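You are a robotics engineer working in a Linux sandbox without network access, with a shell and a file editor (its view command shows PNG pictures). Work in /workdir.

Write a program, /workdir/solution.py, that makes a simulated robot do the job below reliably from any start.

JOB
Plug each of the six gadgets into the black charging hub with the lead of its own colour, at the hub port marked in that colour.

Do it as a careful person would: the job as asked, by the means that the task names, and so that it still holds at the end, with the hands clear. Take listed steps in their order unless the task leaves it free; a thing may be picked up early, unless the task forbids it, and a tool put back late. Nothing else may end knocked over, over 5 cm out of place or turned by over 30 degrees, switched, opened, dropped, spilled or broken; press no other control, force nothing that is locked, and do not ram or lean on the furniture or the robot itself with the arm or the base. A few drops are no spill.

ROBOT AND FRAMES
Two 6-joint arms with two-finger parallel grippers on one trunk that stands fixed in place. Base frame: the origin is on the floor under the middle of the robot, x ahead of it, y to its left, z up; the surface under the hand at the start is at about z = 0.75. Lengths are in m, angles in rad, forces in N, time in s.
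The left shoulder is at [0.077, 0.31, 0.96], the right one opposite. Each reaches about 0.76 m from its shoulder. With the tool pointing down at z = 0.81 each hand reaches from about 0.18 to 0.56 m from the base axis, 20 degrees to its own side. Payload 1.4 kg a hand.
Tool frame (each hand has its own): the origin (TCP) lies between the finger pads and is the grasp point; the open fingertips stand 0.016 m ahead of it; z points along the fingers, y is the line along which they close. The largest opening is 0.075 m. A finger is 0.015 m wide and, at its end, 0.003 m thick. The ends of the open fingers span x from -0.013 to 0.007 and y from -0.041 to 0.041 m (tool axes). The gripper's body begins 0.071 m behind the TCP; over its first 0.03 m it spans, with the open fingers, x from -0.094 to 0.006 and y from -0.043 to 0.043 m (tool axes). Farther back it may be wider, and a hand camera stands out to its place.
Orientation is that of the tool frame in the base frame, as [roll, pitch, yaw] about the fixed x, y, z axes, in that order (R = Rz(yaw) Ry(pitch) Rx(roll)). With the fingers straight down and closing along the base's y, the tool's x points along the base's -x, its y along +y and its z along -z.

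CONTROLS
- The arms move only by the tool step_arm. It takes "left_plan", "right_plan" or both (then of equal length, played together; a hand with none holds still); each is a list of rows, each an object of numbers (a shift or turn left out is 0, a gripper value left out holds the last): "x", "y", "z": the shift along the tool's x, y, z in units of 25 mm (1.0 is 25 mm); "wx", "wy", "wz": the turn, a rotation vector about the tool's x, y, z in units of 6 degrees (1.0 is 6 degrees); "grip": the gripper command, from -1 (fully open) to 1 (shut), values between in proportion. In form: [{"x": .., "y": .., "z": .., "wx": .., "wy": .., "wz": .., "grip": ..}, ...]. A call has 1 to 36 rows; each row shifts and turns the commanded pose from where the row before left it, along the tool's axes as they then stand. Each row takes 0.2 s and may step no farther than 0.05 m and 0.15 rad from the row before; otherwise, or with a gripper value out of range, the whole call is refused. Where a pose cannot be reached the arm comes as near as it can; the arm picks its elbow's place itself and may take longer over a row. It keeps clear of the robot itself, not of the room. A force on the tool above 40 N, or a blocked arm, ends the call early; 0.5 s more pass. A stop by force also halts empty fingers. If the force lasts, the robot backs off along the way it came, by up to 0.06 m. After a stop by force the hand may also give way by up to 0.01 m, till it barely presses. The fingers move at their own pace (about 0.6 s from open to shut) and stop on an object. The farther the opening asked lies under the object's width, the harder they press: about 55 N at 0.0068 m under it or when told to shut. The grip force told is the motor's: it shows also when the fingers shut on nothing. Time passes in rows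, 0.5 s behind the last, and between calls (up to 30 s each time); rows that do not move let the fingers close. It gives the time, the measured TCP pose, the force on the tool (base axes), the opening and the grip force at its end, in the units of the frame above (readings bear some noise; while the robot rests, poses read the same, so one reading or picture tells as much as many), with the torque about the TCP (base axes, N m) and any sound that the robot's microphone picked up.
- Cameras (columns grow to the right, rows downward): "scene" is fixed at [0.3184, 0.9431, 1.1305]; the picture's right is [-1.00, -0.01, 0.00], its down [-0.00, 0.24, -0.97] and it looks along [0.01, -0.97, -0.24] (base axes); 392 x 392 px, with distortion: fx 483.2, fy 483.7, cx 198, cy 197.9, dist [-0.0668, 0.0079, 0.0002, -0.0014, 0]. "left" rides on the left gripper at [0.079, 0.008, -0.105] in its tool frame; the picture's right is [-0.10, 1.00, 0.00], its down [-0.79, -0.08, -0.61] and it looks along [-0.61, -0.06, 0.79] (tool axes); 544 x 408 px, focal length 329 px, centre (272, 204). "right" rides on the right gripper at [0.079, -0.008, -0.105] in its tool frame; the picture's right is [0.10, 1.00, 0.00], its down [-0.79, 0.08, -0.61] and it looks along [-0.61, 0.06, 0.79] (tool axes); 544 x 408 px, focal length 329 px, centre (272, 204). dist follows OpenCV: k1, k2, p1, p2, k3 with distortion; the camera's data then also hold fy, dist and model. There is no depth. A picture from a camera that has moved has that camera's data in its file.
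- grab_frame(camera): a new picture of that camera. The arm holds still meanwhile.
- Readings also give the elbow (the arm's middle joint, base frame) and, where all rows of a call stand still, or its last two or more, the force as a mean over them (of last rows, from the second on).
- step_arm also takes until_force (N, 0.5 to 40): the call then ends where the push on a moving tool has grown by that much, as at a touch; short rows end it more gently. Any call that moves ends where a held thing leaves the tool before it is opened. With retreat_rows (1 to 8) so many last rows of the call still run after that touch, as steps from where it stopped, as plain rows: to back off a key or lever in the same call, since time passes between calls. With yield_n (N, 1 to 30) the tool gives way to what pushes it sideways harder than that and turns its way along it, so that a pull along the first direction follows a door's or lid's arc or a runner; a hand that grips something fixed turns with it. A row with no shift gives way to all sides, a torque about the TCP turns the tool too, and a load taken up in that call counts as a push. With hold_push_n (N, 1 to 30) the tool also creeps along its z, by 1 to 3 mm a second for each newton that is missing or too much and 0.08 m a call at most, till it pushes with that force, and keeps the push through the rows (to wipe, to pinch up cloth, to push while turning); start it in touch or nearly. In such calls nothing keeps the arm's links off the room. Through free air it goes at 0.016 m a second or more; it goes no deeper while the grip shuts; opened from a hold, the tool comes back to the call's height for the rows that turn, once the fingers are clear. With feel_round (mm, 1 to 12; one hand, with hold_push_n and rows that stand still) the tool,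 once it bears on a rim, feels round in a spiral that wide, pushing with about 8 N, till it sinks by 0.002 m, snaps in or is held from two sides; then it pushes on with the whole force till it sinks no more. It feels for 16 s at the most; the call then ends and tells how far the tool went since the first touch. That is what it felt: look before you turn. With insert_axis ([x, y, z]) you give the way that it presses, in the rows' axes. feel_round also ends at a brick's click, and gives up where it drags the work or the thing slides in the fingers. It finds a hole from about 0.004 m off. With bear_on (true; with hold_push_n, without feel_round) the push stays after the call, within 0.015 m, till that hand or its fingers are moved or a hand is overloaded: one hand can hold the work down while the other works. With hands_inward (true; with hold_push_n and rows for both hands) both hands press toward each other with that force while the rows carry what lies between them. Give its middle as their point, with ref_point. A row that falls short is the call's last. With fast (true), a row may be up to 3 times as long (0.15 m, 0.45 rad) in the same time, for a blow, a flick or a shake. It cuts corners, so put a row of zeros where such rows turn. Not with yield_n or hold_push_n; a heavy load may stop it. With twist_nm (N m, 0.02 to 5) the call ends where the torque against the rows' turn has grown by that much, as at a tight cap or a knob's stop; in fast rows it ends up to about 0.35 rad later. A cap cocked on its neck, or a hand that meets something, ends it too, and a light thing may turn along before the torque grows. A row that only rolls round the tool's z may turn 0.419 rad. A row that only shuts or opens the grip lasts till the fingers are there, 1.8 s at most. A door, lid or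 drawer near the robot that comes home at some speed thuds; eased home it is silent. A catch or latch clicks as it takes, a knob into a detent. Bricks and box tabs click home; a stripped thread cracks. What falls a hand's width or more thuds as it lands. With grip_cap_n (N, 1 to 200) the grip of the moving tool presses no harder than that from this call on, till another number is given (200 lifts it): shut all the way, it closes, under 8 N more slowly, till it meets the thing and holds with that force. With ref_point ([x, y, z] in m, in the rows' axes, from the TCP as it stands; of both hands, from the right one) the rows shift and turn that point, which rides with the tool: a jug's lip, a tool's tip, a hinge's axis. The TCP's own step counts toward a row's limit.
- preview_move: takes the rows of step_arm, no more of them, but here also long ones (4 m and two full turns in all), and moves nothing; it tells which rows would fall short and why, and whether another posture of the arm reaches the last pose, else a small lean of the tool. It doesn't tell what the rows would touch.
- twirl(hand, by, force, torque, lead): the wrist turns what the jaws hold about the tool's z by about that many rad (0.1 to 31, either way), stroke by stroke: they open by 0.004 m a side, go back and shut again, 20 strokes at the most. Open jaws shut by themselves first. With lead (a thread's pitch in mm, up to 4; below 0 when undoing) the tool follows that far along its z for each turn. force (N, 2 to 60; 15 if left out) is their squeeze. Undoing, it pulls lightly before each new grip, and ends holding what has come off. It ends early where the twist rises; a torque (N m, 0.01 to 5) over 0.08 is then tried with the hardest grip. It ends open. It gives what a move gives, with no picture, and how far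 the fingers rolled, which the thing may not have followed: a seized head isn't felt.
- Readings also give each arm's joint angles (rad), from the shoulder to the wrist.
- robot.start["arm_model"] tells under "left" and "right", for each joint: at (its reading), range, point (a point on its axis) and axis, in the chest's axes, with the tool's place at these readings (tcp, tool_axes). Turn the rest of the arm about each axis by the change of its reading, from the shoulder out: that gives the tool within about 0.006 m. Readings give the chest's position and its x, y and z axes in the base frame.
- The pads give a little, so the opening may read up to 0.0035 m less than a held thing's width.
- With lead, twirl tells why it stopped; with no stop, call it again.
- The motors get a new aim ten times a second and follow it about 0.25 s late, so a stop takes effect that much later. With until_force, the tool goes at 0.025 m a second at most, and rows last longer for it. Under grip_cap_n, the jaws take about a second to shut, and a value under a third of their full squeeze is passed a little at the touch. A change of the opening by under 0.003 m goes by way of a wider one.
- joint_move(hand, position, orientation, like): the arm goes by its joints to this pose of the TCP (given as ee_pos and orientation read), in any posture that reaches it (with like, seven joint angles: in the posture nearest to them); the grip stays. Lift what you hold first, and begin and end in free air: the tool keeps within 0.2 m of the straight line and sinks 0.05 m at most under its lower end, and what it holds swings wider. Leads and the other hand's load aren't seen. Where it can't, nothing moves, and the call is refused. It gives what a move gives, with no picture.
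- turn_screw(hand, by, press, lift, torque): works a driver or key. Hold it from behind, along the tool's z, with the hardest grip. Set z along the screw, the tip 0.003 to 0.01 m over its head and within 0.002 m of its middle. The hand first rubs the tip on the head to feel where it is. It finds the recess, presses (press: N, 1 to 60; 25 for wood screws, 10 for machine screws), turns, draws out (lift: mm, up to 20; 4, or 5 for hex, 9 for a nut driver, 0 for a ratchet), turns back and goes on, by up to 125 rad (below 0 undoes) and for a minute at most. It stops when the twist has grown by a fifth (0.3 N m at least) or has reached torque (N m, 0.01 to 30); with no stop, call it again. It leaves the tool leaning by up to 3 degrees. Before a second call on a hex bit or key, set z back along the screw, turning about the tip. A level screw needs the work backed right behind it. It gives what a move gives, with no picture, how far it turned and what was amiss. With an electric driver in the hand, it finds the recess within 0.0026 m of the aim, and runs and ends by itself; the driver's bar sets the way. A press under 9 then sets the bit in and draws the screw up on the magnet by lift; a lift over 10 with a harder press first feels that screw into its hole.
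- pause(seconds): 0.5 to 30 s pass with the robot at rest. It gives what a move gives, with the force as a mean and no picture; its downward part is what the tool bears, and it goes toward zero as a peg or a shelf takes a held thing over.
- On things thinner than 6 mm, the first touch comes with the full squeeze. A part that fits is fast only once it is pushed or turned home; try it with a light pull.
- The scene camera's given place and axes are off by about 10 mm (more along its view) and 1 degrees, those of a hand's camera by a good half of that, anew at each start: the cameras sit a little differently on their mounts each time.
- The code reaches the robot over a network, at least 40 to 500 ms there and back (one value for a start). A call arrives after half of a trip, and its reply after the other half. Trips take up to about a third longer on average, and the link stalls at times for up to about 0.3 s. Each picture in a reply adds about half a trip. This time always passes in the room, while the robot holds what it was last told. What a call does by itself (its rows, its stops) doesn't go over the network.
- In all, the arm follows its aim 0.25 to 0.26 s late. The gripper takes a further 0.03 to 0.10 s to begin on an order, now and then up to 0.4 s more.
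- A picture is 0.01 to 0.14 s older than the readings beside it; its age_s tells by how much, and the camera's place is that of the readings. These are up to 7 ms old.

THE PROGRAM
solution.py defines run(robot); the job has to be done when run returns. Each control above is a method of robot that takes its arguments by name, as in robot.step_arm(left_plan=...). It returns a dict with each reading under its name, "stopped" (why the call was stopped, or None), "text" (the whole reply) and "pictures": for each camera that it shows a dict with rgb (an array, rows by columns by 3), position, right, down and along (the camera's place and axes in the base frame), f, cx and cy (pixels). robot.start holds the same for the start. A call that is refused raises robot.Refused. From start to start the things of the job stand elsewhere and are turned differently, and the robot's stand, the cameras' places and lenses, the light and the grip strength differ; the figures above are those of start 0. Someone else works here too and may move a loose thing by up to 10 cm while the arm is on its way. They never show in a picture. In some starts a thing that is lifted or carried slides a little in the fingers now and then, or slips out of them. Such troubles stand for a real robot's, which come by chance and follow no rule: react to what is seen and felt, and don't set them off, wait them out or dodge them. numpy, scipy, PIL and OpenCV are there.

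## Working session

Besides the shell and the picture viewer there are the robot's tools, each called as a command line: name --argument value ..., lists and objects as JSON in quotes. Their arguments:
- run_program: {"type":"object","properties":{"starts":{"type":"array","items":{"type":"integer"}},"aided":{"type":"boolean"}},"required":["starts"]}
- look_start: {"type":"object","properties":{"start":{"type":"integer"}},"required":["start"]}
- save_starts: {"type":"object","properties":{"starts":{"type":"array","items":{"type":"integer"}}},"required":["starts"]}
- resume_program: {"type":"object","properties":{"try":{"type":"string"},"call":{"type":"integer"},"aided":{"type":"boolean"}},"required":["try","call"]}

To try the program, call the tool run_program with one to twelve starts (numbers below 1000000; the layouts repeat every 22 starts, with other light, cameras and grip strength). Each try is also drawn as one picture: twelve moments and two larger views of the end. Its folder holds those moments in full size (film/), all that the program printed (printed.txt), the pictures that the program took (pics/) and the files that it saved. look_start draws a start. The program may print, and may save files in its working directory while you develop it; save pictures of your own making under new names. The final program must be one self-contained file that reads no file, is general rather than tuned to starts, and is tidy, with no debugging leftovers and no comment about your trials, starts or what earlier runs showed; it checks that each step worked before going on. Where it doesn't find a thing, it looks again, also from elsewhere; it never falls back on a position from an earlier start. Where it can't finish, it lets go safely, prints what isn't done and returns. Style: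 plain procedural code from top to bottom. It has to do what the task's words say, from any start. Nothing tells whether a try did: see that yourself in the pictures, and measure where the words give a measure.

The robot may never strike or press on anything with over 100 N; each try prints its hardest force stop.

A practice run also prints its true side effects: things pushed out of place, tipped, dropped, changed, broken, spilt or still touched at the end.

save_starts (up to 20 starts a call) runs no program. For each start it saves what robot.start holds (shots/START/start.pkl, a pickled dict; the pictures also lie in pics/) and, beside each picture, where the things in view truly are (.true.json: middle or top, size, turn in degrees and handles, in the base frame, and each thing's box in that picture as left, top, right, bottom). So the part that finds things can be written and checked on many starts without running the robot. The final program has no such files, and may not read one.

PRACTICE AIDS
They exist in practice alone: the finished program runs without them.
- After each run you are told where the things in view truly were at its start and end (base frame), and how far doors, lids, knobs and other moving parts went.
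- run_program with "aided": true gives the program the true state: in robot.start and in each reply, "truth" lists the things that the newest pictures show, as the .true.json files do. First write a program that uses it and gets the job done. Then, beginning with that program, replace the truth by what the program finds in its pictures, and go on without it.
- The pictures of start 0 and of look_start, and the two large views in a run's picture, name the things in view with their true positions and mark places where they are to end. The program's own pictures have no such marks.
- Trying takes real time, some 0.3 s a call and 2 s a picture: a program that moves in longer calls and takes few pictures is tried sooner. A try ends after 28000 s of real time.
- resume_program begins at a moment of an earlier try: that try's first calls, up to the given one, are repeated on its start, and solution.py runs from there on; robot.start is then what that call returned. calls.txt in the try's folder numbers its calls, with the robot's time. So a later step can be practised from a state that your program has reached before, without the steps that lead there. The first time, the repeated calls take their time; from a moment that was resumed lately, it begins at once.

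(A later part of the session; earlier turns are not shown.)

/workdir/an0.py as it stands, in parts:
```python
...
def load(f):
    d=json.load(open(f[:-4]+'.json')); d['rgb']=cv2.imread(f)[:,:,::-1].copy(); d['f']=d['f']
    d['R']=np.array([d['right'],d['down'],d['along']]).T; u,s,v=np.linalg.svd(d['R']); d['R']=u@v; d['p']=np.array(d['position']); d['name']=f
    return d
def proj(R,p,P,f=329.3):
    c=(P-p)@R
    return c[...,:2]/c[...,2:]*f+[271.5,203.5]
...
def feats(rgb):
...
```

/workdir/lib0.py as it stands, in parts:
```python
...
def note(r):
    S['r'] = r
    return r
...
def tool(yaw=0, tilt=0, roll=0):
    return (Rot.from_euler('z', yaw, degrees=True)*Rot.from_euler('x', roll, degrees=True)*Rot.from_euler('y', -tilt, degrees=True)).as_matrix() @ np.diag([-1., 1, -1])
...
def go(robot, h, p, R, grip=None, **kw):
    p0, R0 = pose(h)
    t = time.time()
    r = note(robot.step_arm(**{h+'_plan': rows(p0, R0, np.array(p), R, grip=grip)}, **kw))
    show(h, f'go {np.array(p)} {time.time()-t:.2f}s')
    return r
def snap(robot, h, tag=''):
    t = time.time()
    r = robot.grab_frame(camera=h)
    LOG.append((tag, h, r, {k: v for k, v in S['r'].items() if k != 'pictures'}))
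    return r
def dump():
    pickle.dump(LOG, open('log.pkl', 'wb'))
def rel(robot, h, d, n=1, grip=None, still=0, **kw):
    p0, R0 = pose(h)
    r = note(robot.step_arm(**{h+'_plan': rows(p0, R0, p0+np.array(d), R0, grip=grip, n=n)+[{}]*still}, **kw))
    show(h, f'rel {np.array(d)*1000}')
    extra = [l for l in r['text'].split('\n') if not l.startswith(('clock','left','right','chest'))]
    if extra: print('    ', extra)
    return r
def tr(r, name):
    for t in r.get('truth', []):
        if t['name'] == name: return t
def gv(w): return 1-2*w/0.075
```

run_program --starts '[0,22]'

```text
start 0: the program ran to its end; ended at 78 s after 123 calls; force stops 0; side effects: none; picture: runs/005_start0/film.png
truly, at the start (base frame, m): blue lead middle [0.338, -0.072, 0.766]; blue usb plug middle [0.452, -0.096, 0.768], turned -89.0 degrees; blue small plug middle [0.452, -0.046, 0.768], turned -89.0 degrees; red lead middle [0.34, -0.293, 0.766]; red usb plug middle [0.454, -0.316, 0.768], turned -89.0 degrees; red small plug middle [0.453, -0.266, 0.768], turned -89.0 degrees; green lead middle [0.335, 0.257, 0.766]; green usb plug middle [0.449, 0.234, 0.768], turned -89.0 degrees; green small plug middle [0.449, 0.284, 0.768], turned -89.0 degrees; yellow lead middle [0.337, 0.037, 0.766]; yellow usb plug middle [0.451, 0.064, 0.768], turned -89.0 degrees; yellow small plug middle [0.45, 0.014, 0.768], turned -89.0 degrees; purple lead middle [0.335, 0.147, 0.766]; purple usb plug middle [0.45, 0.174, 0.768], turned -89.0 degrees; purple small plug middle [0.45, 0.124, 0.768], turned -89.0 degrees; white lead middle [0.339, -0.183, 0.766]
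truly, at the end (base frame, m): blue lead middle [0.338, -0.072, 0.766]; blue usb plug middle [0.452, -0.096, 0.768], turned -89.0 degrees; blue small plug middle [0.452, -0.046, 0.768], turned -89.0 degrees; red lead middle [0.34, -0.293, 0.766]; red usb plug middle [0.454, -0.316, 0.768], turned -89.0 degrees; red small plug middle [0.453, -0.266, 0.768], turned -89.0 degrees; green lead middle [0.335, 0.257, 0.766]; green usb plug middle [0.449, 0.234, 0.768], turned -89.0 degrees; green small plug middle [0.449, 0.284, 0.768], turned -89.0 degrees; yellow lead middle [0.337, 0.037, 0.766]; yellow usb plug middle [0.451, 0.064, 0.768], turned -89.0 degrees; yellow small plug middle [0.45, 0.014, 0.768], turned -89.0 degrees; purple lead middle [0.335, 0.147, 0.766]; purple usb plug middle [0.45, 0.174, 0.768], turned -89.0 degrees; purple small plug middle [0.45, 0.124, 0.768], turned -89.0 degrees; white lead middle [0.339, -0.183, 0.766]
F [-0.4, -0.5, 0.3] w 0.075 0.0 None
rel [0. 0. 1.] t 51.4 p [0.4628, -0.0349, 0.8229] o [-3.138, 0.342, 3.14] F [-2.6, -1.1, -0.6] w 0.075 0.1 None
rel [0. 0. 1.] t 52.6 p [0.4624, -0.0331, 0.8247] o [-3.138, 0.342, 3.142] F [0.1, -0.2, 0.0] w 0.075 0.0 None
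rel [1. 0. 0.] t 53.8 p [0.4628, -0.0327, 0.8254] o [-3.14, 0.344, 3.142] F [-0.9, -0.5, -0.6] w 0.075 0.0 None
rel [1. 0. 0.] t 55.0 p [0.4646, -0.0325, 0.826] o [-3.142, 0.347, 3.14] F [-1.5, -0.9, 0.0] w 0.075 0.0 None
rel [1. 0. 0.] t 56.5 p [0.4654, -0.032, 0.8272] o [-3.142, 0.347, 3.14] F [-0.9, -0.4, -0.1] w 0.075 0.1 None
rel [1. 0. 0.] t 57.7 p [0.4654, -0.031, 0.827] o [-3.142, 0.347, 3.14] F [-1.9, -1.3, -0.1] w 0.075 0.0 None
rel [1. 0. 0.] t 58.9 p [0.4671, -0.0313, 0.8269] o [-3.142, 0.347, 3.138] F [-1.3, -2.2, -0.4] w 0.075 0.1 None
rel [1. 0. 0.] t 60.2 p [0.468, -0.0312, 0.8273] o [3.14, 0.349, 3.138] F [-0.4, -1.1, 0.8] w 0.075 0.0 None
rel [-1.  0.  0.] t 61.4 p [0.468, -0.031, 0.8274] o [3.14, 0.349, 3.138] F [-0.3, -0.3, -0.6] w 0.075 0.1 None
rel [-1.  0.  0.] t 62.6 p [0.4678, -0.0307, 0.8275] o [3.14, 0.349, 3.138] F [0.9, -0.3, 0.3] w 0.075 0.1 None
rel [-1.  0.  0.] t 63.8 p [0.4665, -0.0312, 0.8261] o [-3.14, 0.345, 3.14] F [-0.2, 0.6, 0.3] w 0.075 0.1 None
rel [-1.  0.  0.] t 65.0 p [0.4635, -0.033, 0.8227] o [-3.135, 0.337, 3.141] F [0.8, 0.4, -0.1] w 0.075 0.1 None
rel [-1.  0.  0.] t 66.2 p [0.4622, -0.033, 0.8223] o [-3.133, 0.335, -3.14] F [1.2, 0.0, 0.8] w 0.075 0.2 None
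rel [-1.  0.  0.] t 67.5 p [0.4622, -0.0331, 0.8222] o [-3.133, 0.335, -3.14] F [0.8, 0.4, -1.3] w 0.075 0.0 None
rel [-1.  0.  0.] t 68.7 p [0.4609, -0.0336, 0.8218] o [-3.131, 0.334, -3.138] F [1.4, 0.4, 0.0] w 0.075 0.1 None
rel [-1.  0.  0.] t 69.9 p [0.4602, -0.034, 0.8212] o [-3.131, 0.334, -3.138] F [1.0, 1.3, -0.5] w 0.075 0.1 None
rel [-1.  0.  0.] t 71.2 p [0.46, -0.0338, 0.8211] o [-3.131, 0.334, -3.138] F [0.8, 0.6, -0.5] w 0.075 0.0 None
rel [1. 0. 0.] t 72.3 p [0.46, -0.0338, 0.8211] o [-3.131, 0.334, -3.138] F [0.8, 0.2, -0.8] w 0.075 0.1 None
rel [1. 0. 0.] t 73.6 p [0.46, -0.0339, 0.8211] o [-3.131, 0.334, -3.138] F [0.0, 0.6, -0.2] w 0.075 0.0 None
rel [1. 0. 0.] t 74.8 p [0.4608, -0.0339, 0.8216] o [-3.133, 0.335, -3.138] F [-0.6, -0.8, -0.1] w 0.075 0.1 None
rel [1. 0. 0.] t 76.0 p [0.4618, -0.0333, 0.8229] o [-3.134, 0.338, -3.14] F [-0.9, -0.7, -0.4] w 0.075 0.1 None
rel [1. 0. 0.] t 77.4 p [0.4635, -0.0332, 0.8236] o [-3.136, 0.34, 3.141] F [-1.5, -0.8, -0.2] w 0.075 0.1 None

start 22: the program ran to its end; ended at 63 s after 123 calls; force stops 0; side effects: none; picture: runs/005_start22/film.png
truly, at the start (base frame, m): blue lead middle [0.338, -0.072, 0.766]; blue usb plug middle [0.452, -0.096, 0.768], turned -89.0 degrees; blue small plug middle [0.452, -0.046, 0.768], turned -89.0 degrees; red lead middle [0.34, -0.293, 0.766]; red usb plug middle [0.454, -0.316, 0.768], turned -89.0 degrees; red small plug middle [0.453, -0.266, 0.768], turned -89.0 degrees; green lead middle [0.335, 0.257, 0.766]; green usb plug middle [0.449, 0.234, 0.768], turned -89.0 degrees; green small plug middle [0.449, 0.284, 0.768], turned -89.0 degrees; yellow lead middle [0.337, 0.037, 0.766]; yellow usb plug middle [0.451, 0.064, 0.768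], turned -89.0 degrees; yellow small plug middle [0.45, 0.014, 0.768], turned -89.0 degrees; purple lead middle [0.335, 0.147, 0.766]; purple usb plug middle [0.45, 0.174, 0.768], turned -89.0 degrees; purple small plug middle [0.45, 0.124, 0.768], turned -89.0 degrees; white lead middle [0.339, -0.183, 0.766]
truly, at the end (base frame, m): blue lead middle [0.338, -0.072, 0.766]; blue usb plug middle [0.452, -0.096, 0.768], turned -89.0 degrees; blue small plug middle [0.452, -0.046, 0.768], turned -89.0 degrees; red lead middle [0.34, -0.293, 0.766]; red usb plug middle [0.454, -0.316, 0.768], turned -89.0 degrees; red small plug middle [0.453, -0.266, 0.768], turned -89.0 degrees; green lead middle [0.335, 0.257, 0.766]; green usb plug middle [0.449, 0.234, 0.768], turned -89.0 degrees; green small plug middle [0.449, 0.284, 0.768], turned -89.0 degrees; yellow lead middle [0.337, 0.037, 0.766]; yellow usb plug middle [0.451, 0.064, 0.768], turned -89.0 degrees; yellow small plug middle [0.45, 0.014, 0.768], turned -89.0 degrees; purple lead middle [0.335, 0.147, 0.766]; purple usb plug middle [0.45, 0.174, 0.768], turned -89.0 degrees; purple small plug middle [0.45, 0.124, 0.768], turned -89.0 degrees; white lead middle [0.339, -0.183, 0.766]
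4, 3.14] F [1.2, -0.2, 0.1] w 0.075 0.1 None
rel [0. 0. 1.] t 42.2 p [0.4652, -0.0333, 0.8222] o [-3.141, 0.344, 3.14] F [-0.3, -0.9, 0.1] w 0.075 0.1 None
rel [0. 0. 1.] t 43.1 p [0.4648, -0.0334, 0.8221] o [-3.14, 0.342, 3.14] F [-1.9, -0.6, -0.1] w 0.075 0.2 None
rel [1. 0. 0.] t 44.1 p [0.4664, -0.0332, 0.824] o [-3.141, 0.346, 3.138] F [-0.1, 0.0, -0.3] w 0.075 0.0 None
rel [1. 0. 0.] t 45.1 p [0.467, -0.0333, 0.8248] o [3.14, 0.346, 3.138] F [-0.5, -1.0, 0.2] w 0.075 0.1 None
rel [1. 0. 0.] t 46.1 p [0.4678, -0.033, 0.8257] o [3.14, 0.347, 3.138] F [-1.5, -0.7, 0.0] w 0.075 0.2 None
rel [1. 0. 0.] t 47.1 p [0.4694, -0.0326, 0.8255] o [3.14, 0.349, 3.136] F [-0.5, -0.8, -0.9] w 0.075 0.1 None
rel [1. 0. 0.] t 48.1 p [0.4702, -0.0327, 0.8257] o [3.14, 0.351, 3.136] F [-1.0, 0.0, 0.3] w 0.075 0.1 None
rel [1. 0. 0.] t 49.1 p [0.4712, -0.0321, 0.8258] o [3.14, 0.351, 3.136] F [-0.5, -0.3, -0.5] w 0.075 0.0 None
rel [-1.  0.  0.] t 50.1 p [0.4714, -0.0322, 0.8263] o [3.138, 0.353, 3.136] F [0.5, 0.6, -0.6] w 0.075 0.0 None
rel [-1.  0.  0.] t 51.0 p [0.4698, -0.0313, 0.8252] o [3.14, 0.349, 3.138] F [1.7, 0.3, 0.6] w 0.075 0.2 None
rel [-1.  0.  0.] t 52.0 p [0.4682, -0.0345, 0.8217] o [-3.136, 0.342, 3.138] F [-1.4, -2.2, 0.0] w 0.075 0.1 None
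rel [-1.  0.  0.] t 53.0 p [0.4679, -0.0347, 0.8221] o [-3.136, 0.342, 3.138] F [0.9, 2.2, -1.0] w 0.075 0.1 None
rel [-1.  0.  0.] t 54.0 p [0.4659, -0.0341, 0.821] o [-3.135, 0.339, 3.142] F [0.5, 0.8, 0.2] w 0.075 0.0 None
rel [-1.  0.  0.] t 55.0 p [0.4646, -0.0345, 0.8198] o [-3.133, 0.337, 3.142] F [0.4, 0.1, 0.6] w 0.075 0.1 None
rel [-1.  0.  0.] t 56.0 p [0.4638, -0.034, 0.8203] o [-3.133, 0.337, -3.14] F [1.7, 1.1, 0.1] w 0.075 0.0 None
rel [-1.  0.  0.] t 57.0 p [0.4639, -0.0344, 0.8198] o [-3.133, 0.335, -3.14] F [0.0, 0.9, -0.6] w 0.075 0.0 None
rel [-1.  0.  0.] t 58.0 p [0.4619, -0.0353, 0.82] o [-3.133, 0.335, -3.14] F [1.5, 0.7, 0.3] w 0.075 0.1 None
rel [1. 0. 0.] t 59.0 p [0.4617, -0.0353, 0.8195] o [-3.131, 0.335, -3.14] F [-1.9, -1.1, -0.4] w 0.075 0.2 None
rel [1. 0. 0.] t 60.0 p [0.4624, -0.0354, 0.8201] o [-3.133, 0.335, -3.14] F [-0.4, -0.4, -0.7] w 0.075 0.0 None
rel [1. 0. 0.] t 61.0 p [0.4651, -0.0343, 0.8227] o [-3.138, 0.344, 3.14] F [-0.6, -0.2, -1.2] w 0.075 0.1 None
rel [1. 0. 0.] t 61.9 p [0.4664, -0.035, 0.8234] o [-3.138, 0.344, 3.138] F [-2.7, -1.9, 0.0] w 0.075 0.0 None
rel [1. 0. 0.] t 62.9 p [0.4669, -0.0336, 0.8245] o [3.141, 0.347, 3.14] F [-0.8, 0.2, 0.0] w 0.075 0.1 None
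```

```bash
cd /workdir; ls runs
```

```text
002_start1
004_start0
005_start0
005_start22
```

```bash
cd /workdir; cat > an1.py <<'E'
from an0 import *
import sys
L=pickle.load(open(sys.argv[1]+'/log.pkl','rb'))
def cam(e):
    d=e[2]['pictures'][e[1]]; R=np.array([d['right'],d['down'],d['along']]).T; u,s,v=np.linalg.svd(R); return u@v,np.array(d['position']),d['rgb']
R0,p0,im0=cam(L[0])
Y={'red':.0667,'blue':.0336,'yellow':.0006,'green':-.0324,'white':-.0654,'purple':-.0985}
PL={'blue':[(.452,-.096),(.452,-.046)],'yellow':[(.451,.014),(.451,.064)],'white':[(.452,-.206),(.453,-.156)]}
uv=[];P=[]
for kind,col,q in feats(im0):
    d=R0@np.r_[(q-[271.5,203.5])/329.3,1]
    if kind=='port':
        W=p0+d*(0.514-p0[0])/d[0]
        if abs(W[1]-Y[col])<0.03 and W[2]<0.83: uv.append(q);P.append([.514,Y[col],.802])
    elif col in PL:
        W=p0+d*(0.7685-p0[2])/d[2]
        for z in PL[col]:
            if np.linalg.norm(W[:2]-z)<0.022: uv.append(q);P.append([*z,.7685])
uv=np.array(uv,np.float32);P=np.array(P);print(P)
g0=cv2.cvtColor(im0,cv2.COLOR_RGB2GRAY)
tcp=R0.T@(np.array(L[0][3]['right_ee_pos'])-p0)
for e in L:
    R,p,im=cam(e)
    q,st,_=cv2.calcOpticalFlowPyrLK(g0,cv2.cvtColor(im,cv2.COLOR_RGB2GRAY),uv,None,winSize=(41,41))
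    q2,st,_=cv2.calcOpticalFlowPyrLK(g0,cv2.cvtColor(im,cv2.COLOR_RGB2GRAY),uv,q.copy(),winSize=(35,21),maxLevel=0,flags=cv2.OPTFLOW_USE_INITIAL_FLOW)
    q[P[:,2]>.79]=q2[P[:,2]>.79]
    if e is L[0]:
        s=least_squares(lambda x:(proj(Rot.from_rotvec(x[3:]).as_matrix()@R,p+x[:3],P)-q).ravel(),np.zeros(6),x_scale=.01); off=s.fun.reshape(-1,2)
    s=least_squares(lambda x:(proj(Rot.from_rotvec(x[3:]).as_matrix()@R,p+x[:3],P)-q-off).ravel(),np.zeros(6),x_scale=.01,loss='soft_l1',f_scale=0.2)
    T=p+s.x[:3]+Rot.from_rotvec(s.x[3:]).as_matrix()@R@tcp
    rd=np.array(e[3]['right_ee_pos'])
    print(e[0],np.round(rd*1000,1),np.round(T*1000,1),np.round((T-rd)*1000,1),np.round(np.degrees(s.x[3:]),2),round(np.abs(s.fun).max(),2),e[3]['right_joint angles'])
E
python3 an1.py runs/005_start0;  python3 an1.py runs/005_start22 | cut -c1-100
```

```text
[[ 0.514  -0.0654  0.802 ]
 [ 0.514  -0.0324  0.802 ]
 [ 0.514   0.0667  0.802 ]
 [ 0.451   0.014   0.7685]
 [ 0.452  -0.096   0.7685]
 [ 0.452  -0.046   0.7685]]
 [463.7 -36.8 824.7] [476.  -42.4 820.6] [12.3 -5.6 -4.1] [-2.76  0.21  0.9 ] 0.0 [0.595, 0.798, 0.0, 1.325, 0.733, 1.763, 0.567]
(1, 1) [464.5 -35.9 824.4] [476.9 -41.1 820.4] [12.4 -5.2 -4. ] [-2.76  0.25  0.93] 0.17 [0.597, 0.801, 0.0, 1.318, 0.733, 1.763, 0.569]
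(1, 1) [463.7 -34.4 825. ] [476.3 -39.9 820.5] [12.6 -5.5 -4.5] [-2.77  0.24  0.93] 0.57 [0.599, 0.801, 0.0, 1.318, 0.733, 1.763, 0.571]
(1, 1) [463.9 -32.8 824.2] [477.  -38.7 820.2] [13.1 -5.9 -4. ] [-2.65  0.77  1.15] 1.35 [0.602, 0.806, 0.0, 1.312, 0.735, 1.763, 0.574]
(1, 1) [464.  -31.  824.9] [476.8 -36.7 820.8] [12.8 -5.7 -4.1] [-2.76  0.39  0.97] 0.78 [0.604, 0.81, 0.0, 1.304, 0.742, 1.763, 0.576]
(1, 1) [463.3 -29.6 825.2] [476.  -35.2 820.8] [12.7 -5.6 -4.4] [-2.77  0.43  1.  ] 2.02 [0.607, 0.808, 0.0, 1.304, 0.742, 1.765, 0.579]
(1, 1) [463.5 -29.3 823.9] [476.6 -35.1 819.8] [13.1 -5.8 -4.1] [-2.69  0.67  1.12] 3.12 [0.609, 0.813, 0.0, 1.3, 0.742, 1.765, 0.579]
(1, -1) [463.8 -29.7 824.3] [475.9 -34.9 819.7] [12.1 -5.2 -4.6] [-2.82  0.08  0.91] 1.16 [0.607, 0.812, 0.0, 1.3, 0.742, 1.765, 0.578]
(1, -1) [462.8 -30.6 823.3] [474.8 -35.7 818.4] [12.  -5.1 -4.9] [-2.85  0.24  0.93] 2.49 [0.607, 0.812, 0.0, 1.306, 0.74, 1.765, 0.578]
(1, -1) [462.5 -31.5 822.7] [474.1 -36.  817.8] [11.6 -4.5 -4.9] [-2.87  0.13  0.92] 1.84 [0.606, 0.812, 0.0, 1.307, 0.74, 1.765, 0.578]
(1, -1) [462.8 -32.  822.3] [473.4 -36.4 817.1] [10.6 -4.4 -5.2] [-2.93  0.04  0.94] 1.53 [0.604, 0.812, 0.0, 1.309, 0.74, 1.765, 0.578]
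(1, -1) [462.3 -32.3 821.7] [473.4 -36.5 817.1] [11.1 -4.2 -4.6] [-2.91  0.04  0.93] 1.94 [0.604, 0.812, 0.0, 1.311, 0.74, 1.765, 0.578]
(1, -1) [461.9 -33.2 820.8] [472.6 -37.  816.2] [10.7 -3.8 -4.6] [-2.92 -0.09  0.96] 1.86 [0.604, 0.812, 0.0, 1.312, 0.738, 1.765, 0.578]
(1, -1) [460.1 -35.2 819.2] [470.4 -38.5 814. ] [10.3 -3.3 -5.2] [-2.96 -0.55  0.97] 1.38 [0.602, 0.81, 0.0, 1.325, 0.735, 1.765, 0.576]
(1, -1) [460.9 -36.  819.2] [470.5 -39.7 813.3] [ 9.6 -3.7 -5.9] [-2.96 -0.24  0.98] 0.72 [0.6, 0.81, 0.0, 1.325, 0.735, 1.765, 0.574]
(1, -1) [459.6 -37.3 819.3] [469.9 -40.6 814.9] [10.3 -3.3 -4.4] [-2.92  0.    1.05] 1.55 [0.599, 0.803, 0.0, 1.335, 0.731, 1.765, 0.574]
(1, 1) [459.5 -37.  819.4] [469.6 -40.6 814.5] [10.1 -3.6 -4.9] [-2.95 -0.69  0.97] 0.88 [0.6, 0.803, 0.0, 1.335, 0.731, 1.765, 0.574]
(1, 1) [460.2 -36.6 820.5] [470.5 -40.2 815.4] [10.3 -3.6 -5.1] [-2.97 -0.35  0.89] 0.84 [0.6, 0.803, 0.0, 1.333, 0.73, 1.765, 0.574]
(1, 1) [461.3 -35.1 821.8] [472.5 -39.2 817.3] [11.2 -4.1 -4.5] [-2.88  0.07  0.93] 1.09 [0.602, 0.803, 0.0, 1.326, 0.731, 1.765, 0.574]
(1, 1) [461.1 -34.7 821.8] [472.2 -39.1 817.1] [11.1 -4.4 -4.7] [-2.92 -0.3   0.83] 0.65 [0.602, 0.803, 0.0, 1.326, 0.731, 1.765, 0.576]
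(1, 1) [461.6 -33.6 822.8] [473.6 -38.3 818.4] [12.  -4.7 -4.4] [-2.86 -0.21  0.86] 0.65 [0.604, 0.803, 0.0, 1.323, 0.731, 1.765, 0.576]
(2, 1) [461.9 -33.3 823.2] [473.8 -38.2 818.6] [11.9 -4.9 -4.6] [-2.88 -0.04  0.83] 0.87 [0.604, 0.803, 0.0, 1.323, 0.731, 1.765, 0.576]
(2, 1) [462.6 -32.3 825.1] [474.8 -37.8 820.6] [12.2 -5.5 -4.5] [-2.81  0.24  0.89] 1.08 [0.604, 0.803, 0.0, 1.314, 0.738, 1.765, 0.576]
(2, 1) [462.1 -32.3 825. ] [474.4 -37.9 820.7] [12.3 -5.6 -4.3] [-2.81  0.16  0.9 ] 0.71 [0.606, 0.803, 0.0, 1.314, 0.74, 1.765, 0.576]
(2, 1) [461.8 -32.7 825.3] [473.7 -38.1 820.5] [11.9 -5.4 -4.8] [-2.88 -0.17  0.8 ] 0.84 [0.604, 0.803, 0.0, 1.314, 0.744, 1.765, 0.576]
(2, 1) [462.3 -32.9 826.3] [474.5 -37.9 821.9] [12.2 -5.  -4.4] [-2.8   0.31  0.93] 0.64 [0.604, 0.803, 0.0, 1.309, 0.747, 1.765, 0.576]
(2, 1) [462.8 -32.4 827.9] [475.1 -37.6 823.3] [12.3 -5.2 -4.6] [-2.78  0.37  0.98] 0.8 [0.604, 0.803, 0.0, 1.304, 0.752, 1.765, 0.576]
(2, -1) [463.  -32.5 828. ] [475.1 -37.6 823.4] [12.1 -5.1 -4.6] [-2.78  0.41  1.01] 0.86 [0.604, 0.801, 0.0, 1.304, 0.752, 1.765, 0.576]
(2, -1) [463.  -32.2 828.2] [475.  -37.6 823.3] [12.  -5.4 -4.9] [-2.8   0.31  0.95] 0.88 [0.604, 0.801, 0.0, 1.304, 0.75, 1.765, 0.576]
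(2, -1) [462.7 -32.6 827.4] [474.8 -37.7 822.8] [12.1 -5.1 -4.6] [-2.78  0.41  0.97] 1.22 [0.604, 0.803, 0.0, 1.306, 0.75, 1.765, 0.576]
(2, -1) [463.1 -32.8 827.2] [475.1 -37.5 822.7] [12.  -4.7 -4.5] [-2.78  0.39  0.97] 1.13 [0.604, 0.803, 0.0, 1.306, 0.749, 1.765, 0.576]
(2, -1) [462.7 -32.5 826.7] [474.9 -37.5 822. ] [12.2 -5.  -4.7] [-2.79  0.19  0.97] 0.82 [0.604, 0.803, 0.0, 1.309, 0.745, 1.765, 0.576]
(2, -1) [462.8 -32.3 826. ] [475.1 -37.5 821.8] [12.3 -5.2 -4.2] [-2.76  0.37  1.  ] 0.94 [0.604, 0.803, 0.0, 1.309, 0.744, 1.765, 0.576]
(2, -1) [463.1 -32.4 825.5] [475.2 -37.5 821.1] [12.1 -5.1 -4.4] [-2.77  0.52  1.04] 1.46 [0.604, 0.803, 0.0, 1.312, 0.74, 1.765, 0.576]
(2, -1) [462.3 -32.9 823.8] [474.1 -37.9 819.2] [11.8 -5.  -4.6] [-2.84  0.18  0.93] 1.22 [0.604, 0.803, 0.0, 1.319, 0.733, 1.765, 0.576]
(2, -1) [462.5 -33.2 822.7] [474.3 -37.8 818.5] [11.8 -4.6 -4.2] [-2.84  0.3   0.96] 1.52 [0.604, 0.805, 0.0, 1.321, 0.73, 1.765, 0.576]
(2, 1) [462.5 -33.2 822.9] [474.3 -37.8 818.5] [11.8 -4.6 -4.4] [-2.84  0.31  0.97] 1.48 [0.604, 0.803, 0.0, 1.321, 0.73, 1.765, 0.576]
(2, 1) [462.5 -33.2 823.1] [474.2 -37.8 818.4] [11.7 -4.6 -4.7] [-2.85  0.1   0.92] 1.17 [0.604, 0.803, 0.0, 1.321, 0.73, 1.765, 0.576]
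(2, 1) [462.4 -33.3 823.1] [473.8 -37.9 818.2] [11.4 -4.6 -4.9] [-2.86 -0.22  0.9 ] 0.58 [0.604, 0.803, 0.0, 1.321, 0.731, 1.765, 0.576]
(2, 1) [462.8 -34.9 822.9] [473.7 -38.1 819. ] [10.9 -3.2 -3.9] [-2.83  0.13  0.96] 1.44 [0.6, 0.805, 0.0, 1.319, 0.735, 1.765, 0.576]
(2, 1) [462.4 -33.1 824.7] [474.  -37.8 820.2] [11.6 -4.7 -4.5] [-2.83 -0.08  0.93] 0.93 [0.604, 0.803, 0.0, 1.314, 0.74, 1.765, 0.576]
(0, 1) [462.8 -32.7 825.4] [474.9 -37.4 821. ] [12.1 -4.7 -4.4] [-2.8   0.18  0.96] 0.74 [0.604, 0.803, 0.0, 1.311, 0.74, 1.765, 0.576]
(0, 1) [464.6 -32.5 826. ] [476.6 -36.6 821.9] [12.  -4.1 -4.1] [-2.72  0.54  1.15] 1.36 [0.602, 0.806, 0.0, 1.304, 0.742, 1.765, 0.576]
(0, 1) [465.4 -32.  827.2] [477.4 -36.2 822.7] [12.  -4.2 -4.5] [-2.66  0.56  1.19] 1.05 [0.602, 0.808, 0.0, 1.299, 0.747, 1.765, 0.576]
(0, 1) [465.4 -31.  827. ] [477.6 -35.8 822.6] [12.2 -4.8 -4.4] [-2.72  0.24  1.12] 0.53 [0.604, 0.81, 0.0, 1.295, 0.745, 1.765, 0.576]
(0, 1) [467.1 -31.3 826.9] [479.1 -35.1 822.7] [12.  -3.8 -4.2] [-2.66  0.44  1.26] 1.18 [0.6, 0.815, 0.0, 1.286, 0.75, 1.765, 0.576]
(0, 1) [468.  -31.2 827.3] [479.8 -34.9 822.7] [11.8 -3.7 -4.6] [-2.6   0.6   1.39] 0.71 [0.6, 0.817, 0.0, 1.281, 0.752, 1.765, 0.574]
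(0, -1) [468.  -31.  827.4] [480.6 -35.1 822.7] [12.6 -4.1 -4.7] [-2.41  1.23  1.67] 2.81 [0.6, 0.817, 0.0, 1.281, 0.752, 1.765, 0.576]
(0, -1) [467.8 -30.7 827.5] [480.  -35.  822.7] [12.2 -4.3 -4.8] [-2.55  0.8   1.44] 0.76 [0.6, 0.817, 0.0, 1.281, 0.752, 1.765, 0.576]
(0, -1) [466.5 -31.2 826.1] [478.3 -35.7 821.3] [11.8 -4.5 -4.8] [-2.68  0.43  1.2 ] 0.6 [0.602, 0.815, 0.0, 1.286, 0.752, 1.765, 0.576]
(0, -1) [463.5 -33.  822.7] [474.9 -37.6 817.9] [11.4 -4.6 -4.8] [-2.83  0.19  1.01] 1.18 [0.602, 0.815, 0.0, 1.299, 0.75, 1.765, 0.576]
(0, -1) [462.2 -33.  822.3] [473.7 -38.1 817. ] [11.5 -5.1 -5.3] [-2.9  -0.33  0.86] 0.45 [0.604, 0.815, 0.0, 1.304, 0.749, 1.765, 0.576]
(0, -1) [462.2 -33.1 822.2] [474.2 -38.2 817.4] [12.  -5.1 -4.8] [-2.82  0.42  1.02] 1.52 [0.604, 0.815, 0.0, 1.304, 0.749, 1.765, 0.576]
(0, -1) [460.9 -33.6 821.8] [472.6 -38.8 816.9] [11.7 -5.2 -4.9] [-2.94 -0.01  0.84] 1.05 [0.604, 0.812, 0.0, 1.311, 0.747, 1.766, 0.576]
(0, -1) [460.2 -34.  821.2] [471.7 -39.4 816.3] [11.5 -5.4 -4.9] [-2.95  0.05  0.85] 1.96 [0.604, 0.81, 0.0, 1.316, 0.744, 1.766, 0.576]
(0, -1) [460.  -33.8 821.1] [471.6 -39.3 816.3] [11.6 -5.5 -4.8] [-2.95 -0.01  0.83] 1.9 [0.606, 0.81, 0.0, 1.316, 0.744, 1.766, 0.576]
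(0, 1) [460.  -33.8 821.1] [471.8 -39.3 816.4] [11.8 -5.5 -4.7] [-2.92  0.19  0.87] 2.44 [0.606, 0.81, 0.0, 1.316, 0.744, 1.766, 0.576]
(0, 1) [460.  -33.9 821.1] [471.5 -39.2 816.2] [11.5 -5.3 -4.9] [-2.95 -0.28  0.81] 1.37 [0.606, 0.81, 0.0, 1.316, 0.744, 1.766, 0.576]
(0, 1) [460.8 -33.9 821.6] [472.2 -38.8 817.1] [11.4 -4.9 -4.5] [-2.95  0.05  0.86] 1.14 [0.604, 0.81, 0.0, 1.314, 0.744, 1.766, 0.576]
(0, 1) [461.8 -33.3 822.9] [473.7 -38.  818.2] [11.9 -4.7 -4.7] [-2.84  0.06  0.94] 0.91 [0.604, 0.81, 0.0, 1.311, 0.744, 1.766, 0.576]
(0, 1) [463.5 -33.2 823.6] [475.2 -37.4 819.6] [11.7 -4.2 -4. ] [-2.78  0.46  1.09] 1.86 [0.602, 0.81, 0.0, 1.306, 0.745, 1.765, 0.576]
[[ 0.514  -0.0324  0.802 ]
 [ 0.514   0.0667  0.802 ]
 [ 0.451   0.014   0.7685]
 [ 0.452  -0.096   0.7685]
 [ 0.452  -0.046   0.7685]]
 [465.  -36.2 824.2] [473.7 -41.7 814.6] [ 8.7 -5.5 -9.6] [-2.62  0.51  0.98] 0.0 [0.595, 0.801, 0.0
(1, 1) [465.3 -35.2 824.1] [474.5 -40.9 814.2] [ 9.2 -5.7 -9.9] [-2.61  0.75  1.07] 0.36 [0.595, 0.8
(1, 1) [466.2 -35.1 823. ] [475.4 -40.5 813.2] [ 9.2 -5.4 -9.8] [-2.56  1.12  1.25] 0.7 [0.595, 0.80
(1, 1) [465.4 -33.4 822.7] [474.4 -38.6 813. ] [ 9.  -5.2 -9.7] [-2.61  1.07  1.23] 0.79 [0.599, 0.8
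(1, 1) [465.5 -32.1 823.5] [474.5 -37.5 813.6] [ 9.  -5.4 -9.9] [-2.58  1.03  1.18] 1.16 [0.6, 0.812
(1, 1) [465.4 -30.6 823.1] [474.8 -36.2 813.4] [ 9.4 -5.6 -9.7] [-2.55  1.25  1.25] 1.62 [0.602, 0.8
(1, 1) [465.7 -30.1 823.3] [475.5 -35.9 814.1] [ 9.8 -5.8 -9.2] [-2.49  1.28  1.31] 1.33 [0.604, 0.8
(1, -1) [466.4 -30.4 824.4] [475.4 -35.8 814. ] [  9.   -5.4 -10.4] [-2.51  1.08  1.4 ] 1.2 [0.602, 
(1, -1) [466.2 -31.  823.8] [471.  -32.4 837.9] [ 4.8 -1.4 14.1] [-9.95 13.57 -1.96] 12.15 [0.602, 0
(1, -1) [466.3 -31.4 823.4] [475.2 -36.2 813.7] [ 8.9 -4.8 -9.7] [-2.48  1.48  1.48] 2.25 [0.6, 0.81
(1, -1) [464.8 -33.5 821. ] [472.5 -37.4 811.2] [ 7.7 -3.9 -9.8] [-2.67  1.04  1.27] 2.93 [0.599, 0.
(1, -1) [464.5 -33.9 820.9] [471.8 -37.7 810.6] [  7.3  -3.8 -10.3] [-2.72  0.9   1.21] 2.07 [0.599,
(1, -1) [463.6 -34.8 819.1] [470.6 -38.4 809. ] [  7.   -3.6 -10.1] [-2.8   0.73  1.13] 2.32 [0.599,
(1, -1) [463.3 -35.4 819.1] [470.2 -38.9 809. ] [  6.9  -3.5 -10.1] [-2.83  0.82  1.13] 2.42 [0.597,
(1, -1) [463.1 -36.3 818.1] [469.8 -39.6 808.1] [  6.7  -3.3 -10. ] [-2.88  0.85  1.15] 2.79 [0.597,
(1, -1) [463.3 -37.2 818. ] [470.8 -41.6 807.9] [  7.5  -4.4 -10.1] [-2.76  0.63  1.12] 0.81 [0.595,
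(1, 1) [463.6 -37.8 818.2] [470.8 -41.6 808. ] [  7.2  -3.8 -10.2] [-2.78  0.67  1.12] 0.94 [0.593, 
(1, 1) [463.9 -38.1 818.5] [470.8 -41.5 808. ] [  6.9  -3.4 -10.5] [-2.8  0.6  1.1] 0.56 [0.593, 0.8
(1, 1) [463.6 -35.3 820.1] [472.  -40.8 808.9] [  8.4  -5.5 -11.2] [-2.75  0.54  1.04] 0.76 [0.597, 
(1, 1) [465.  -35.4 820.2] [473.2 -40.3 810.1] [  8.2  -4.9 -10.1] [-2.67  0.77  1.13] 0.61 [0.597, 
(1, 1) [465.1 -34.6 820.8] [473.9 -39.8 810.7] [  8.8  -5.2 -10.1] [-2.65  0.72  1.07] 0.39 [0.597, 
(2, 1) [464.8 -34.3 821.2] [473.7 -39.9 810.8] [  8.9  -5.6 -10.4] [-2.63  0.8   1.1 ] 0.52 [0.599, 
(2, 1) [465.  -34.3 821.8] [474.2 -39.9 811.9] [ 9.2 -5.6 -9.9] [-2.61  1.38  1.31] 1.52 [0.599, 0.8
(2, 1) [465.4 -34.1 823.1] [475.  -39.7 813.6] [ 9.6 -5.6 -9.5] [-2.58  1.84  1.47] 1.49 [0.599, 0.8
(2, 1) [465.6 -34.2 823.4] [474.5 -39.5 813.3] [  8.9  -5.3 -10.1] [-2.62  1.12  1.2 ] 0.68 [0.597, 
(2, 1) [464.9 -34.6 823.4] [473.5 -39.8 813.1] [  8.6  -5.2 -10.3] [-2.63  0.83  1.11] 0.41 [0.597, 
(2, 1) [464. -34. 824.] [472.6 -39.6 813.2] [  8.6  -5.6 -10.8] [-2.68  0.82  1.24] 0.54 [0.6, 0.812
(2, -1) [464.7 -34.8 823.8] [472.7 -39.7 813.3] [  8.   -4.9 -10.5] [-2.68  1.04  1.13] 1.19 [0.597,
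(2, -1) [464.1 -34.4 823.2] [472.6 -39.6 813.2] [  8.5  -5.2 -10. ] [-2.66  0.78  1.06] 0.67 [0.599,
(2, -1) [464.3 -34.6 823.6] [472.8 -39.7 813.5] [  8.5  -5.1 -10.1] [-2.68  1.27  1.19] 1.69 [0.599,
(2, -1) [464.7 -34.6 823.1] [473.  -39.4 813.2] [ 8.3 -4.8 -9.9] [-2.63  0.88  1.14] 0.58 [0.597, 0.
(2, -1) [465.2 -34.2 822.9] [473.6 -39.  813. ] [ 8.4 -4.8 -9.9] [-2.67  0.97  1.16] 0.56 [0.599, 0.
(2, -1) [464.8 -33.7 822.9] [473.7 -39.  813.1] [ 8.9 -5.3 -9.8] [-2.66  1.06  1.12] 0.63 [0.599, 0.
(2, -1) [465.3 -33.8 822.9] [474.  -39.  813.1] [ 8.7 -5.2 -9.8] [-2.62  1.21  1.23] 0.86 [0.599, 0.
(2, -1) [465.3 -33.5 822.2] [474.  -38.7 812.2] [  8.7  -5.2 -10. ] [-2.66  0.94  1.13] 0.55 [0.599,
(2, -1) [465.7 -33.9 821.9] [474.2 -38.7 812.2] [ 8.5 -4.8 -9.7] [-2.64  1.09  1.24] 0.84 [0.597, 0.
(2, 1) [465.5 -33.5 822.1] [474.2 -38.6 812.2] [ 8.7 -5.1 -9.9] [-2.66  0.98  1.16] 0.58 [0.599, 0.8
(2, 1) [465.5 -33.6 822. ] [474.1 -38.6 812.1] [ 8.6 -5.  -9.9] [-2.68  0.92  1.14] 0.52 [0.599, 0.8
(2, 1) [465.4 -33.4 822.1] [474.2 -38.6 812.2] [ 8.8 -5.2 -9.9] [-2.66  1.08  1.18] 0.88 [0.599, 0.8
(2, 1) [465.2 -33.3 822.2] [474.1 -38.6 812.1] [  8.9  -5.3 -10.1] [-2.67  0.9   1.12] 0.49 [0.599, 
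(2, 1) [464.8 -33.4 822.1] [473.4 -38.9 812. ] [  8.6  -5.5 -10.1] [-2.63  0.64  1.17] 0.49 [0.6, 0.
(0, 1) [466.4 -33.2 824. ] [475.5 -38.1 814. ] [  9.1  -4.9 -10. ] [-2.53  1.41  1.41] 1.05 [0.599, 
(0, 1) [467.  -33.3 824.8] [476.  -37.8 814.9] [ 9.  -4.5 -9.9] [-2.49  1.33  1.41] 1.11 [0.597, 0.8
(0, 1) [467.8 -33.  825.7] [476.9 -37.3 815.6] [  9.1  -4.3 -10.1] [-2.35  1.41  1.39] 1.09 [0.597, 
(0, 1) [469.4 -32.6 825.5] [478.7 -37.  815.5] [  9.3  -4.4 -10. ] [-2.25  1.87  1.77] 1.6 [0.597, 0
(0, 1) [470.2 -32.7 825.7] [478.9 -36.6 815.6] [  8.7  -3.9 -10.1] [-2.36  1.55  1.65] 1.29 [0.595, 
(0, 1) [471.2 -32.1 825.8] [480.1 -35.9 815.5] [  8.9  -3.8 -10.3] [-2.3   1.53  1.68] 1.37 [0.595, 
(0, -1) [471.4 -32.2 826.3] [480.3 -36.  815.6] [  8.9  -3.8 -10.7] [-2.25  1.85  1.82] 1.64 [0.595,
(0, -1) [469.8 -31.3 825.2] [479.7 -36.6 814.8] [  9.9  -5.3 -10.4] [-2.18  2.    1.79] 1.61 [0.597,
(0, -1) [468.2 -34.5 821.7] [476.2 -38.1 812. ] [ 8.  -3.6 -9.7] [-2.46  1.37  1.52] 1.59 [0.595, 0.
(0, -1) [467.9 -34.7 822.1] [473.6 -38.7 818.4] [ 5.7 -4.  -3.7] [-4.09  5.57  0.71] 30.37 [0.595, 0
(0, -1) [465.9 -34.1 821. ] [474.5 -39.1 810.6] [  8.6  -5.  -10.4] [-2.52  1.17  1.29] 1.05 [0.597,
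(0, -1) [464.6 -34.5 819.8] [473.3 -39.8 809.8] [  8.7  -5.3 -10. ] [-2.63  1.33  1.28] 1.88 [0.599,
(0, -1) [463.8 -34.  820.3] [472.2 -40.  809.7] [  8.4  -6.  -10.6] [-2.73  1.06  1.12] 1.54 [0.6, 0
(0, -1) [463.9 -34.4 819.8] [472.1 -39.8 809.5] [  8.2  -5.4 -10.3] [-2.73  0.7   1.01] 0.78 [0.6, 0
(0, -1) [461.9 -35.3 820. ] [469.9 -41.  809.8] [  8.   -5.7 -10.2] [-2.89  0.82  0.9 ] 2.23 [0.6, 0
(0, 1) [461.7 -35.3 819.5] [469.9 -40.9 809.6] [ 8.2 -5.6 -9.9] [-2.8   0.54  0.86] 1.55 [0.6, 0.812
(0, 1) [462.4 -35.4 820.1] [470.4 -40.5 809.9] [  8.   -5.1 -10.2] [-2.78  0.53  0.9 ] 1.12 [0.599, 
(0, 1) [465.1 -34.3 822.7] [473.8 -39.  812.8] [ 8.7 -4.7 -9.9] [-2.59  1.15  1.28] 0.95 [0.599, 0.8
(0, 1) [466.4 -35.  823.4] [475.3 -38.3 814.6] [ 8.9 -3.3 -8.8] [-2.47  1.35  1.44] 1.06 [0.595, 0.8
(0, 1) [466.9 -33.6 824.5] [475.3 -38.1 814.7] [ 8.4 -4.5 -9.8] [-2.51  1.17  1.36] 0.83 [0.597, 0.8
```

```bash
cd /workdir; cat > kin.py <<'E'
from lib0 import *
from scipy.optimize import least_squares
AM=pickle.load(open('/workdir/shots/0/start.pkl','rb'))['arm_model']
def fk(h,q,allp=False):
    m=AM[h]; R=np.eye(3); t=np.zeros(3); pts=[]; axes=[]
    for a,p,ax,qq in zip(m['at'],m['point'],m['axis'],q):
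        pts.append(R@p+t+[0,0,.96]); axes.append(R@ax)
        Q=Rot.from_rotvec(np.array(ax)*(qq-a)).as_matrix(); p=np.array(p)
        t=R@(p-Q@p)+t; R=R@Q
    out=R@m['tcp']+t+[0,0,.96], R@np.array(m['tool_axes']).T
    return (*out,np.array(pts),np.array(axes)) if allp else out
def ik(h,p,R):
    m=AM[h]; idx=[0,1,3,4,5,6]; rg=np.array(m['range'])[idx]
    def f(x):
        q=np.zeros(7); q[idx]=x; a,B=fk(h,q); return np.r_[a-p,0.2*Rot.from_matrix(B@R.T).as_rotvec()]
    s=least_squares(f,[0,.7,1.3,.7,1.57,0],bounds=(rg[:,0],rg[:,1]))
    return s.x,np.linalg.norm(s.fun)
if __name__=='__main__':
    print(fk('right',[0.595, 0.798, 0.0, 1.325, 0.733, 1.763, 0.567],True))
    for tilt in (0,10,20,30,40):
        for x in (0.40,0.47,0.54):
            print(tilt,x,' '.join(f"{y:+.2f}:{'%.2f'%ik('right',np.array([x,y,.81]),tool(0,tilt))[0][2] if ik('right',np.array([x,y,.81]),tool(0,tilt))[1]<1e-3 else ' -- '}" for y in np.arange(-.3,.31,.05)))
    for yaw,tilt in ((-90,40),(-70,40),(-60,40)):
        print(ik('left',np.array([.45,.03,.82]),tool(yaw,tilt)),ik('left',np.array([.48,.15,.84]),tool(yaw,tilt)))
E
python3 kin.py
```

```text
(array([ 0.4637, -0.0372,  0.8245]), array([[-0.9418,  0.0002,  0.3361],
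       [-0.0009,  0.9999, -0.0031],
       [-0.3361, -0.0032, -0.9418]]), array([[ 0.06  , -0.3   ,  0.9191],
       [ 0.0765, -0.2888,  0.96  ],
       [ 0.0765, -0.2888,  0.96  ],
       [ 0.2331, -0.1828,  1.1443],
       [ 0.4319, -0.0483,  1.0669],
       [ 0.4806, -0.0154,  1.007 ],
       [ 0.461 , -0.0367,  0.9626]]), array([[ 0.    ,  0.    ,  1.    ],
       [-0.5605,  0.8281,  0.    ],
       [ 0.    ,  0.    ,  0.    ],
       [-0.5605,  0.8281, -0.    ],
       [-0.5605,  0.8281,  0.    ],
       [-0.7946, -0.5378, -0.2817],
       [ 0.3361, -0.0031, -0.9418]]))
0 0.4 -0.30:1.76 -0.25:1.74 -0.20:1.68 -0.15:1.59 -0.10:1.46 -0.05:1.29 -0.00:1.04 +0.05:0.60 +0.10: --  +0.15: --  +0.20: --  +0.25: --  +0.30: -- 
0 0.47 -0.30:1.32 -0.25:1.30 -0.20:1.23 -0.15:1.12 -0.10:0.94 -0.05:0.63 -0.00: --  +0.05: --  +0.10: --  +0.15: --  +0.20: --  +0.25: --  +0.30: -- 
0 0.54 -0.30:0.50 -0.25:0.41 -0.20: --  -0.15: --  -0.10: --  -0.05: --  -0.00: --  +0.05: --  +0.10: --  +0.15: --  +0.20: --  +0.25: --  +0.30: -- 
10 0.4 -0.30:1.97 -0.25:1.95 -0.20:1.90 -0.15:1.81 -0.10:1.68 -0.05:1.52 -0.00:1.31 +0.05:1.01 +0.10:0.39 +0.15: --  +0.20: --  +0.25: --  +0.30: -- 
10 0.47 -0.30:1.59 -0.25:1.57 -0.20:1.52 -0.15:1.42 -0.10:1.28 -0.05:1.08 -0.00:0.77 +0.05: --  +0.10: --  +0.15: --  +0.20: --  +0.25: --  +0.30: -- 
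10 0.54 -0.30:1.08 -0.25:1.06 -0.20:0.98 -0.15:0.84 -0.10:0.54 -0.05: --  -0.00: --  +0.05: --  +0.10: --  +0.15: --  +0.20: --  +0.25: --  +0.30: -- 
20 0.4 -0.30:2.17 -0.25:2.15 -0.20:2.10 -0.15:2.01 -0.10:1.88 -0.05:1.73 -0.00:1.53 +0.05:1.27 +0.10:0.91 +0.15: --  +0.20: --  +0.25: --  +0.30: -- 
20 0.47 -0.30:1.83 -0.25:1.82 -0.20:1.76 -0.15:1.68 -0.10:1.55 -0.05:1.38 -0.00:1.15 +0.05:0.79 +0.10: --  +0.15: --  +0.20: --  +0.25: --  +0.30: -- 
20 0.54 -0.30:1.42 -0.25:1.40 -0.20:1.34 -0.15:1.24 -0.10:1.08 -0.05:0.84 -0.00: --  +0.05: --  +0.10: --  +0.15: --  +0.20: --  +0.25: --  +0.30: -- 
30 0.4 -0.30:2.37 -0.25:2.35 -0.20:2.29 -0.15:2.20 -0.10:2.07 -0.05:1.91 -0.00:1.71 +0.05:1.48 +0.10:1.17 +0.15:0.69 +0.20: --  +0.25: --  +0.30: -- 
30 0.47 -0.30:2.05 -0.25:2.04 -0.20:1.98 -0.15:1.90 -0.10:1.77 -0.05:1.61 -0.00:1.41 +0.05:1.14 +0.10:0.71 +0.15: --  +0.20: --  +0.25: --  +0.30: -- 
30 0.54 -0.30:1.69 -0.25:1.67 -0.20:1.62 -0.15:1.53 -0.10:1.40 -0.05:1.22 -0.00:0.95 +0.05:0.39 +0.10: --  +0.15: --  +0.20: --  +0.25: --  +0.30: -- 
40 0.4 -0.30:2.55 -0.25:2.53 -0.20:2.47 -0.15:2.37 -0.10:2.23 -0.05:2.07 -0.00:1.88 +0.05:1.65 +0.10:1.37 +0.15:1.00 +0.20: --  +0.25: --  +0.30: -- 
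40 0.47 -0.30:2.25 -0.25:2.23 -0.20:2.18 -0.15:2.09 -0.10:1.97 -0.05:1.82 -0.00:1.62 +0.05:1.38 +0.10:1.06 +0.15:0.43 +0.20: --  +0.25: --  +0.30: -- 
40 0.54 -0.30:1.92 -0.25:1.90 -0.20:1.85 -0.15:1.77 -0.10:1.64 -0.05:1.48 -0.00:1.27 +0.05:0.98 +0.10:0.24 +0.15: --  +0.20: --  +0.25: --  +0.30: -- 
(array([ 0.4674,  0.6903,  1.6105,  0.4794,  0.9596, -0.9882]), np.float64(7.072822273521209e-13)) (array([ 0.181 ,  0.6686,  1.5429,  0.7803,  0.8862, -1.3364]), np.float64(9.880797897986407e-09))
(array([ 0.5039,  0.5941,  1.8078,  0.1761,  1.1342, -0.5896]), np.float64(1.0118414156802958e-13)) (array([ 0.2029,  0.5318,  1.7937,  0.4017,  0.9916, -0.8937]), np.float64(3.492709110093246e-08))
(array([ 0.5291,  0.5644,  1.8714,  0.0759,  1.2468, -0.4118]), np.float64(3.4298594644353637e-12)) (array([ 0.2222,  0.4831,  1.8869,  0.254 ,  1.079 , -0.6923]), np.float64(2.2766361171472245e-10))
```

```bash
cd /workdir; cat lib0.py > solution.py; cat >> solution.py <<'E'
def both(robot,name='blue usb plug'):
    r=snap(robot,'right'); snap(robot,'left'); t=tr(r,name); print('     truth',t and {k:t[k] for k in ('centre','yaw','tilt','foot_top_z')})
def run(robot):
    note(robot.start)
    h='right'
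    go(robot,h,[0.40,-0.1,0.92],tool(0,30))
    go(robot,'left',[0.44,0.2,0.92],tool(-90,40))
    go(robot,'left',[0.46,0.03,0.81],tool(-90,40))
    R=tool(0,30,2.8)
    go(robot,h,[0.438,-0.091,0.815],R,grip=gv(0.035))
    both(robot)
    rel(robot,h,[0,0,-0.02],n=4)
    both(robot)
    rel(robot,h,[0,0,-0.02],n=10,until_force=5)
    both(robot)
    rel(robot,h,[0,0,0],grip=1)
    both(robot)
    rel(robot,h,[0,0,0.035],n=5)
    both(robot)
    dump()
E
```

```text
(no output)
```

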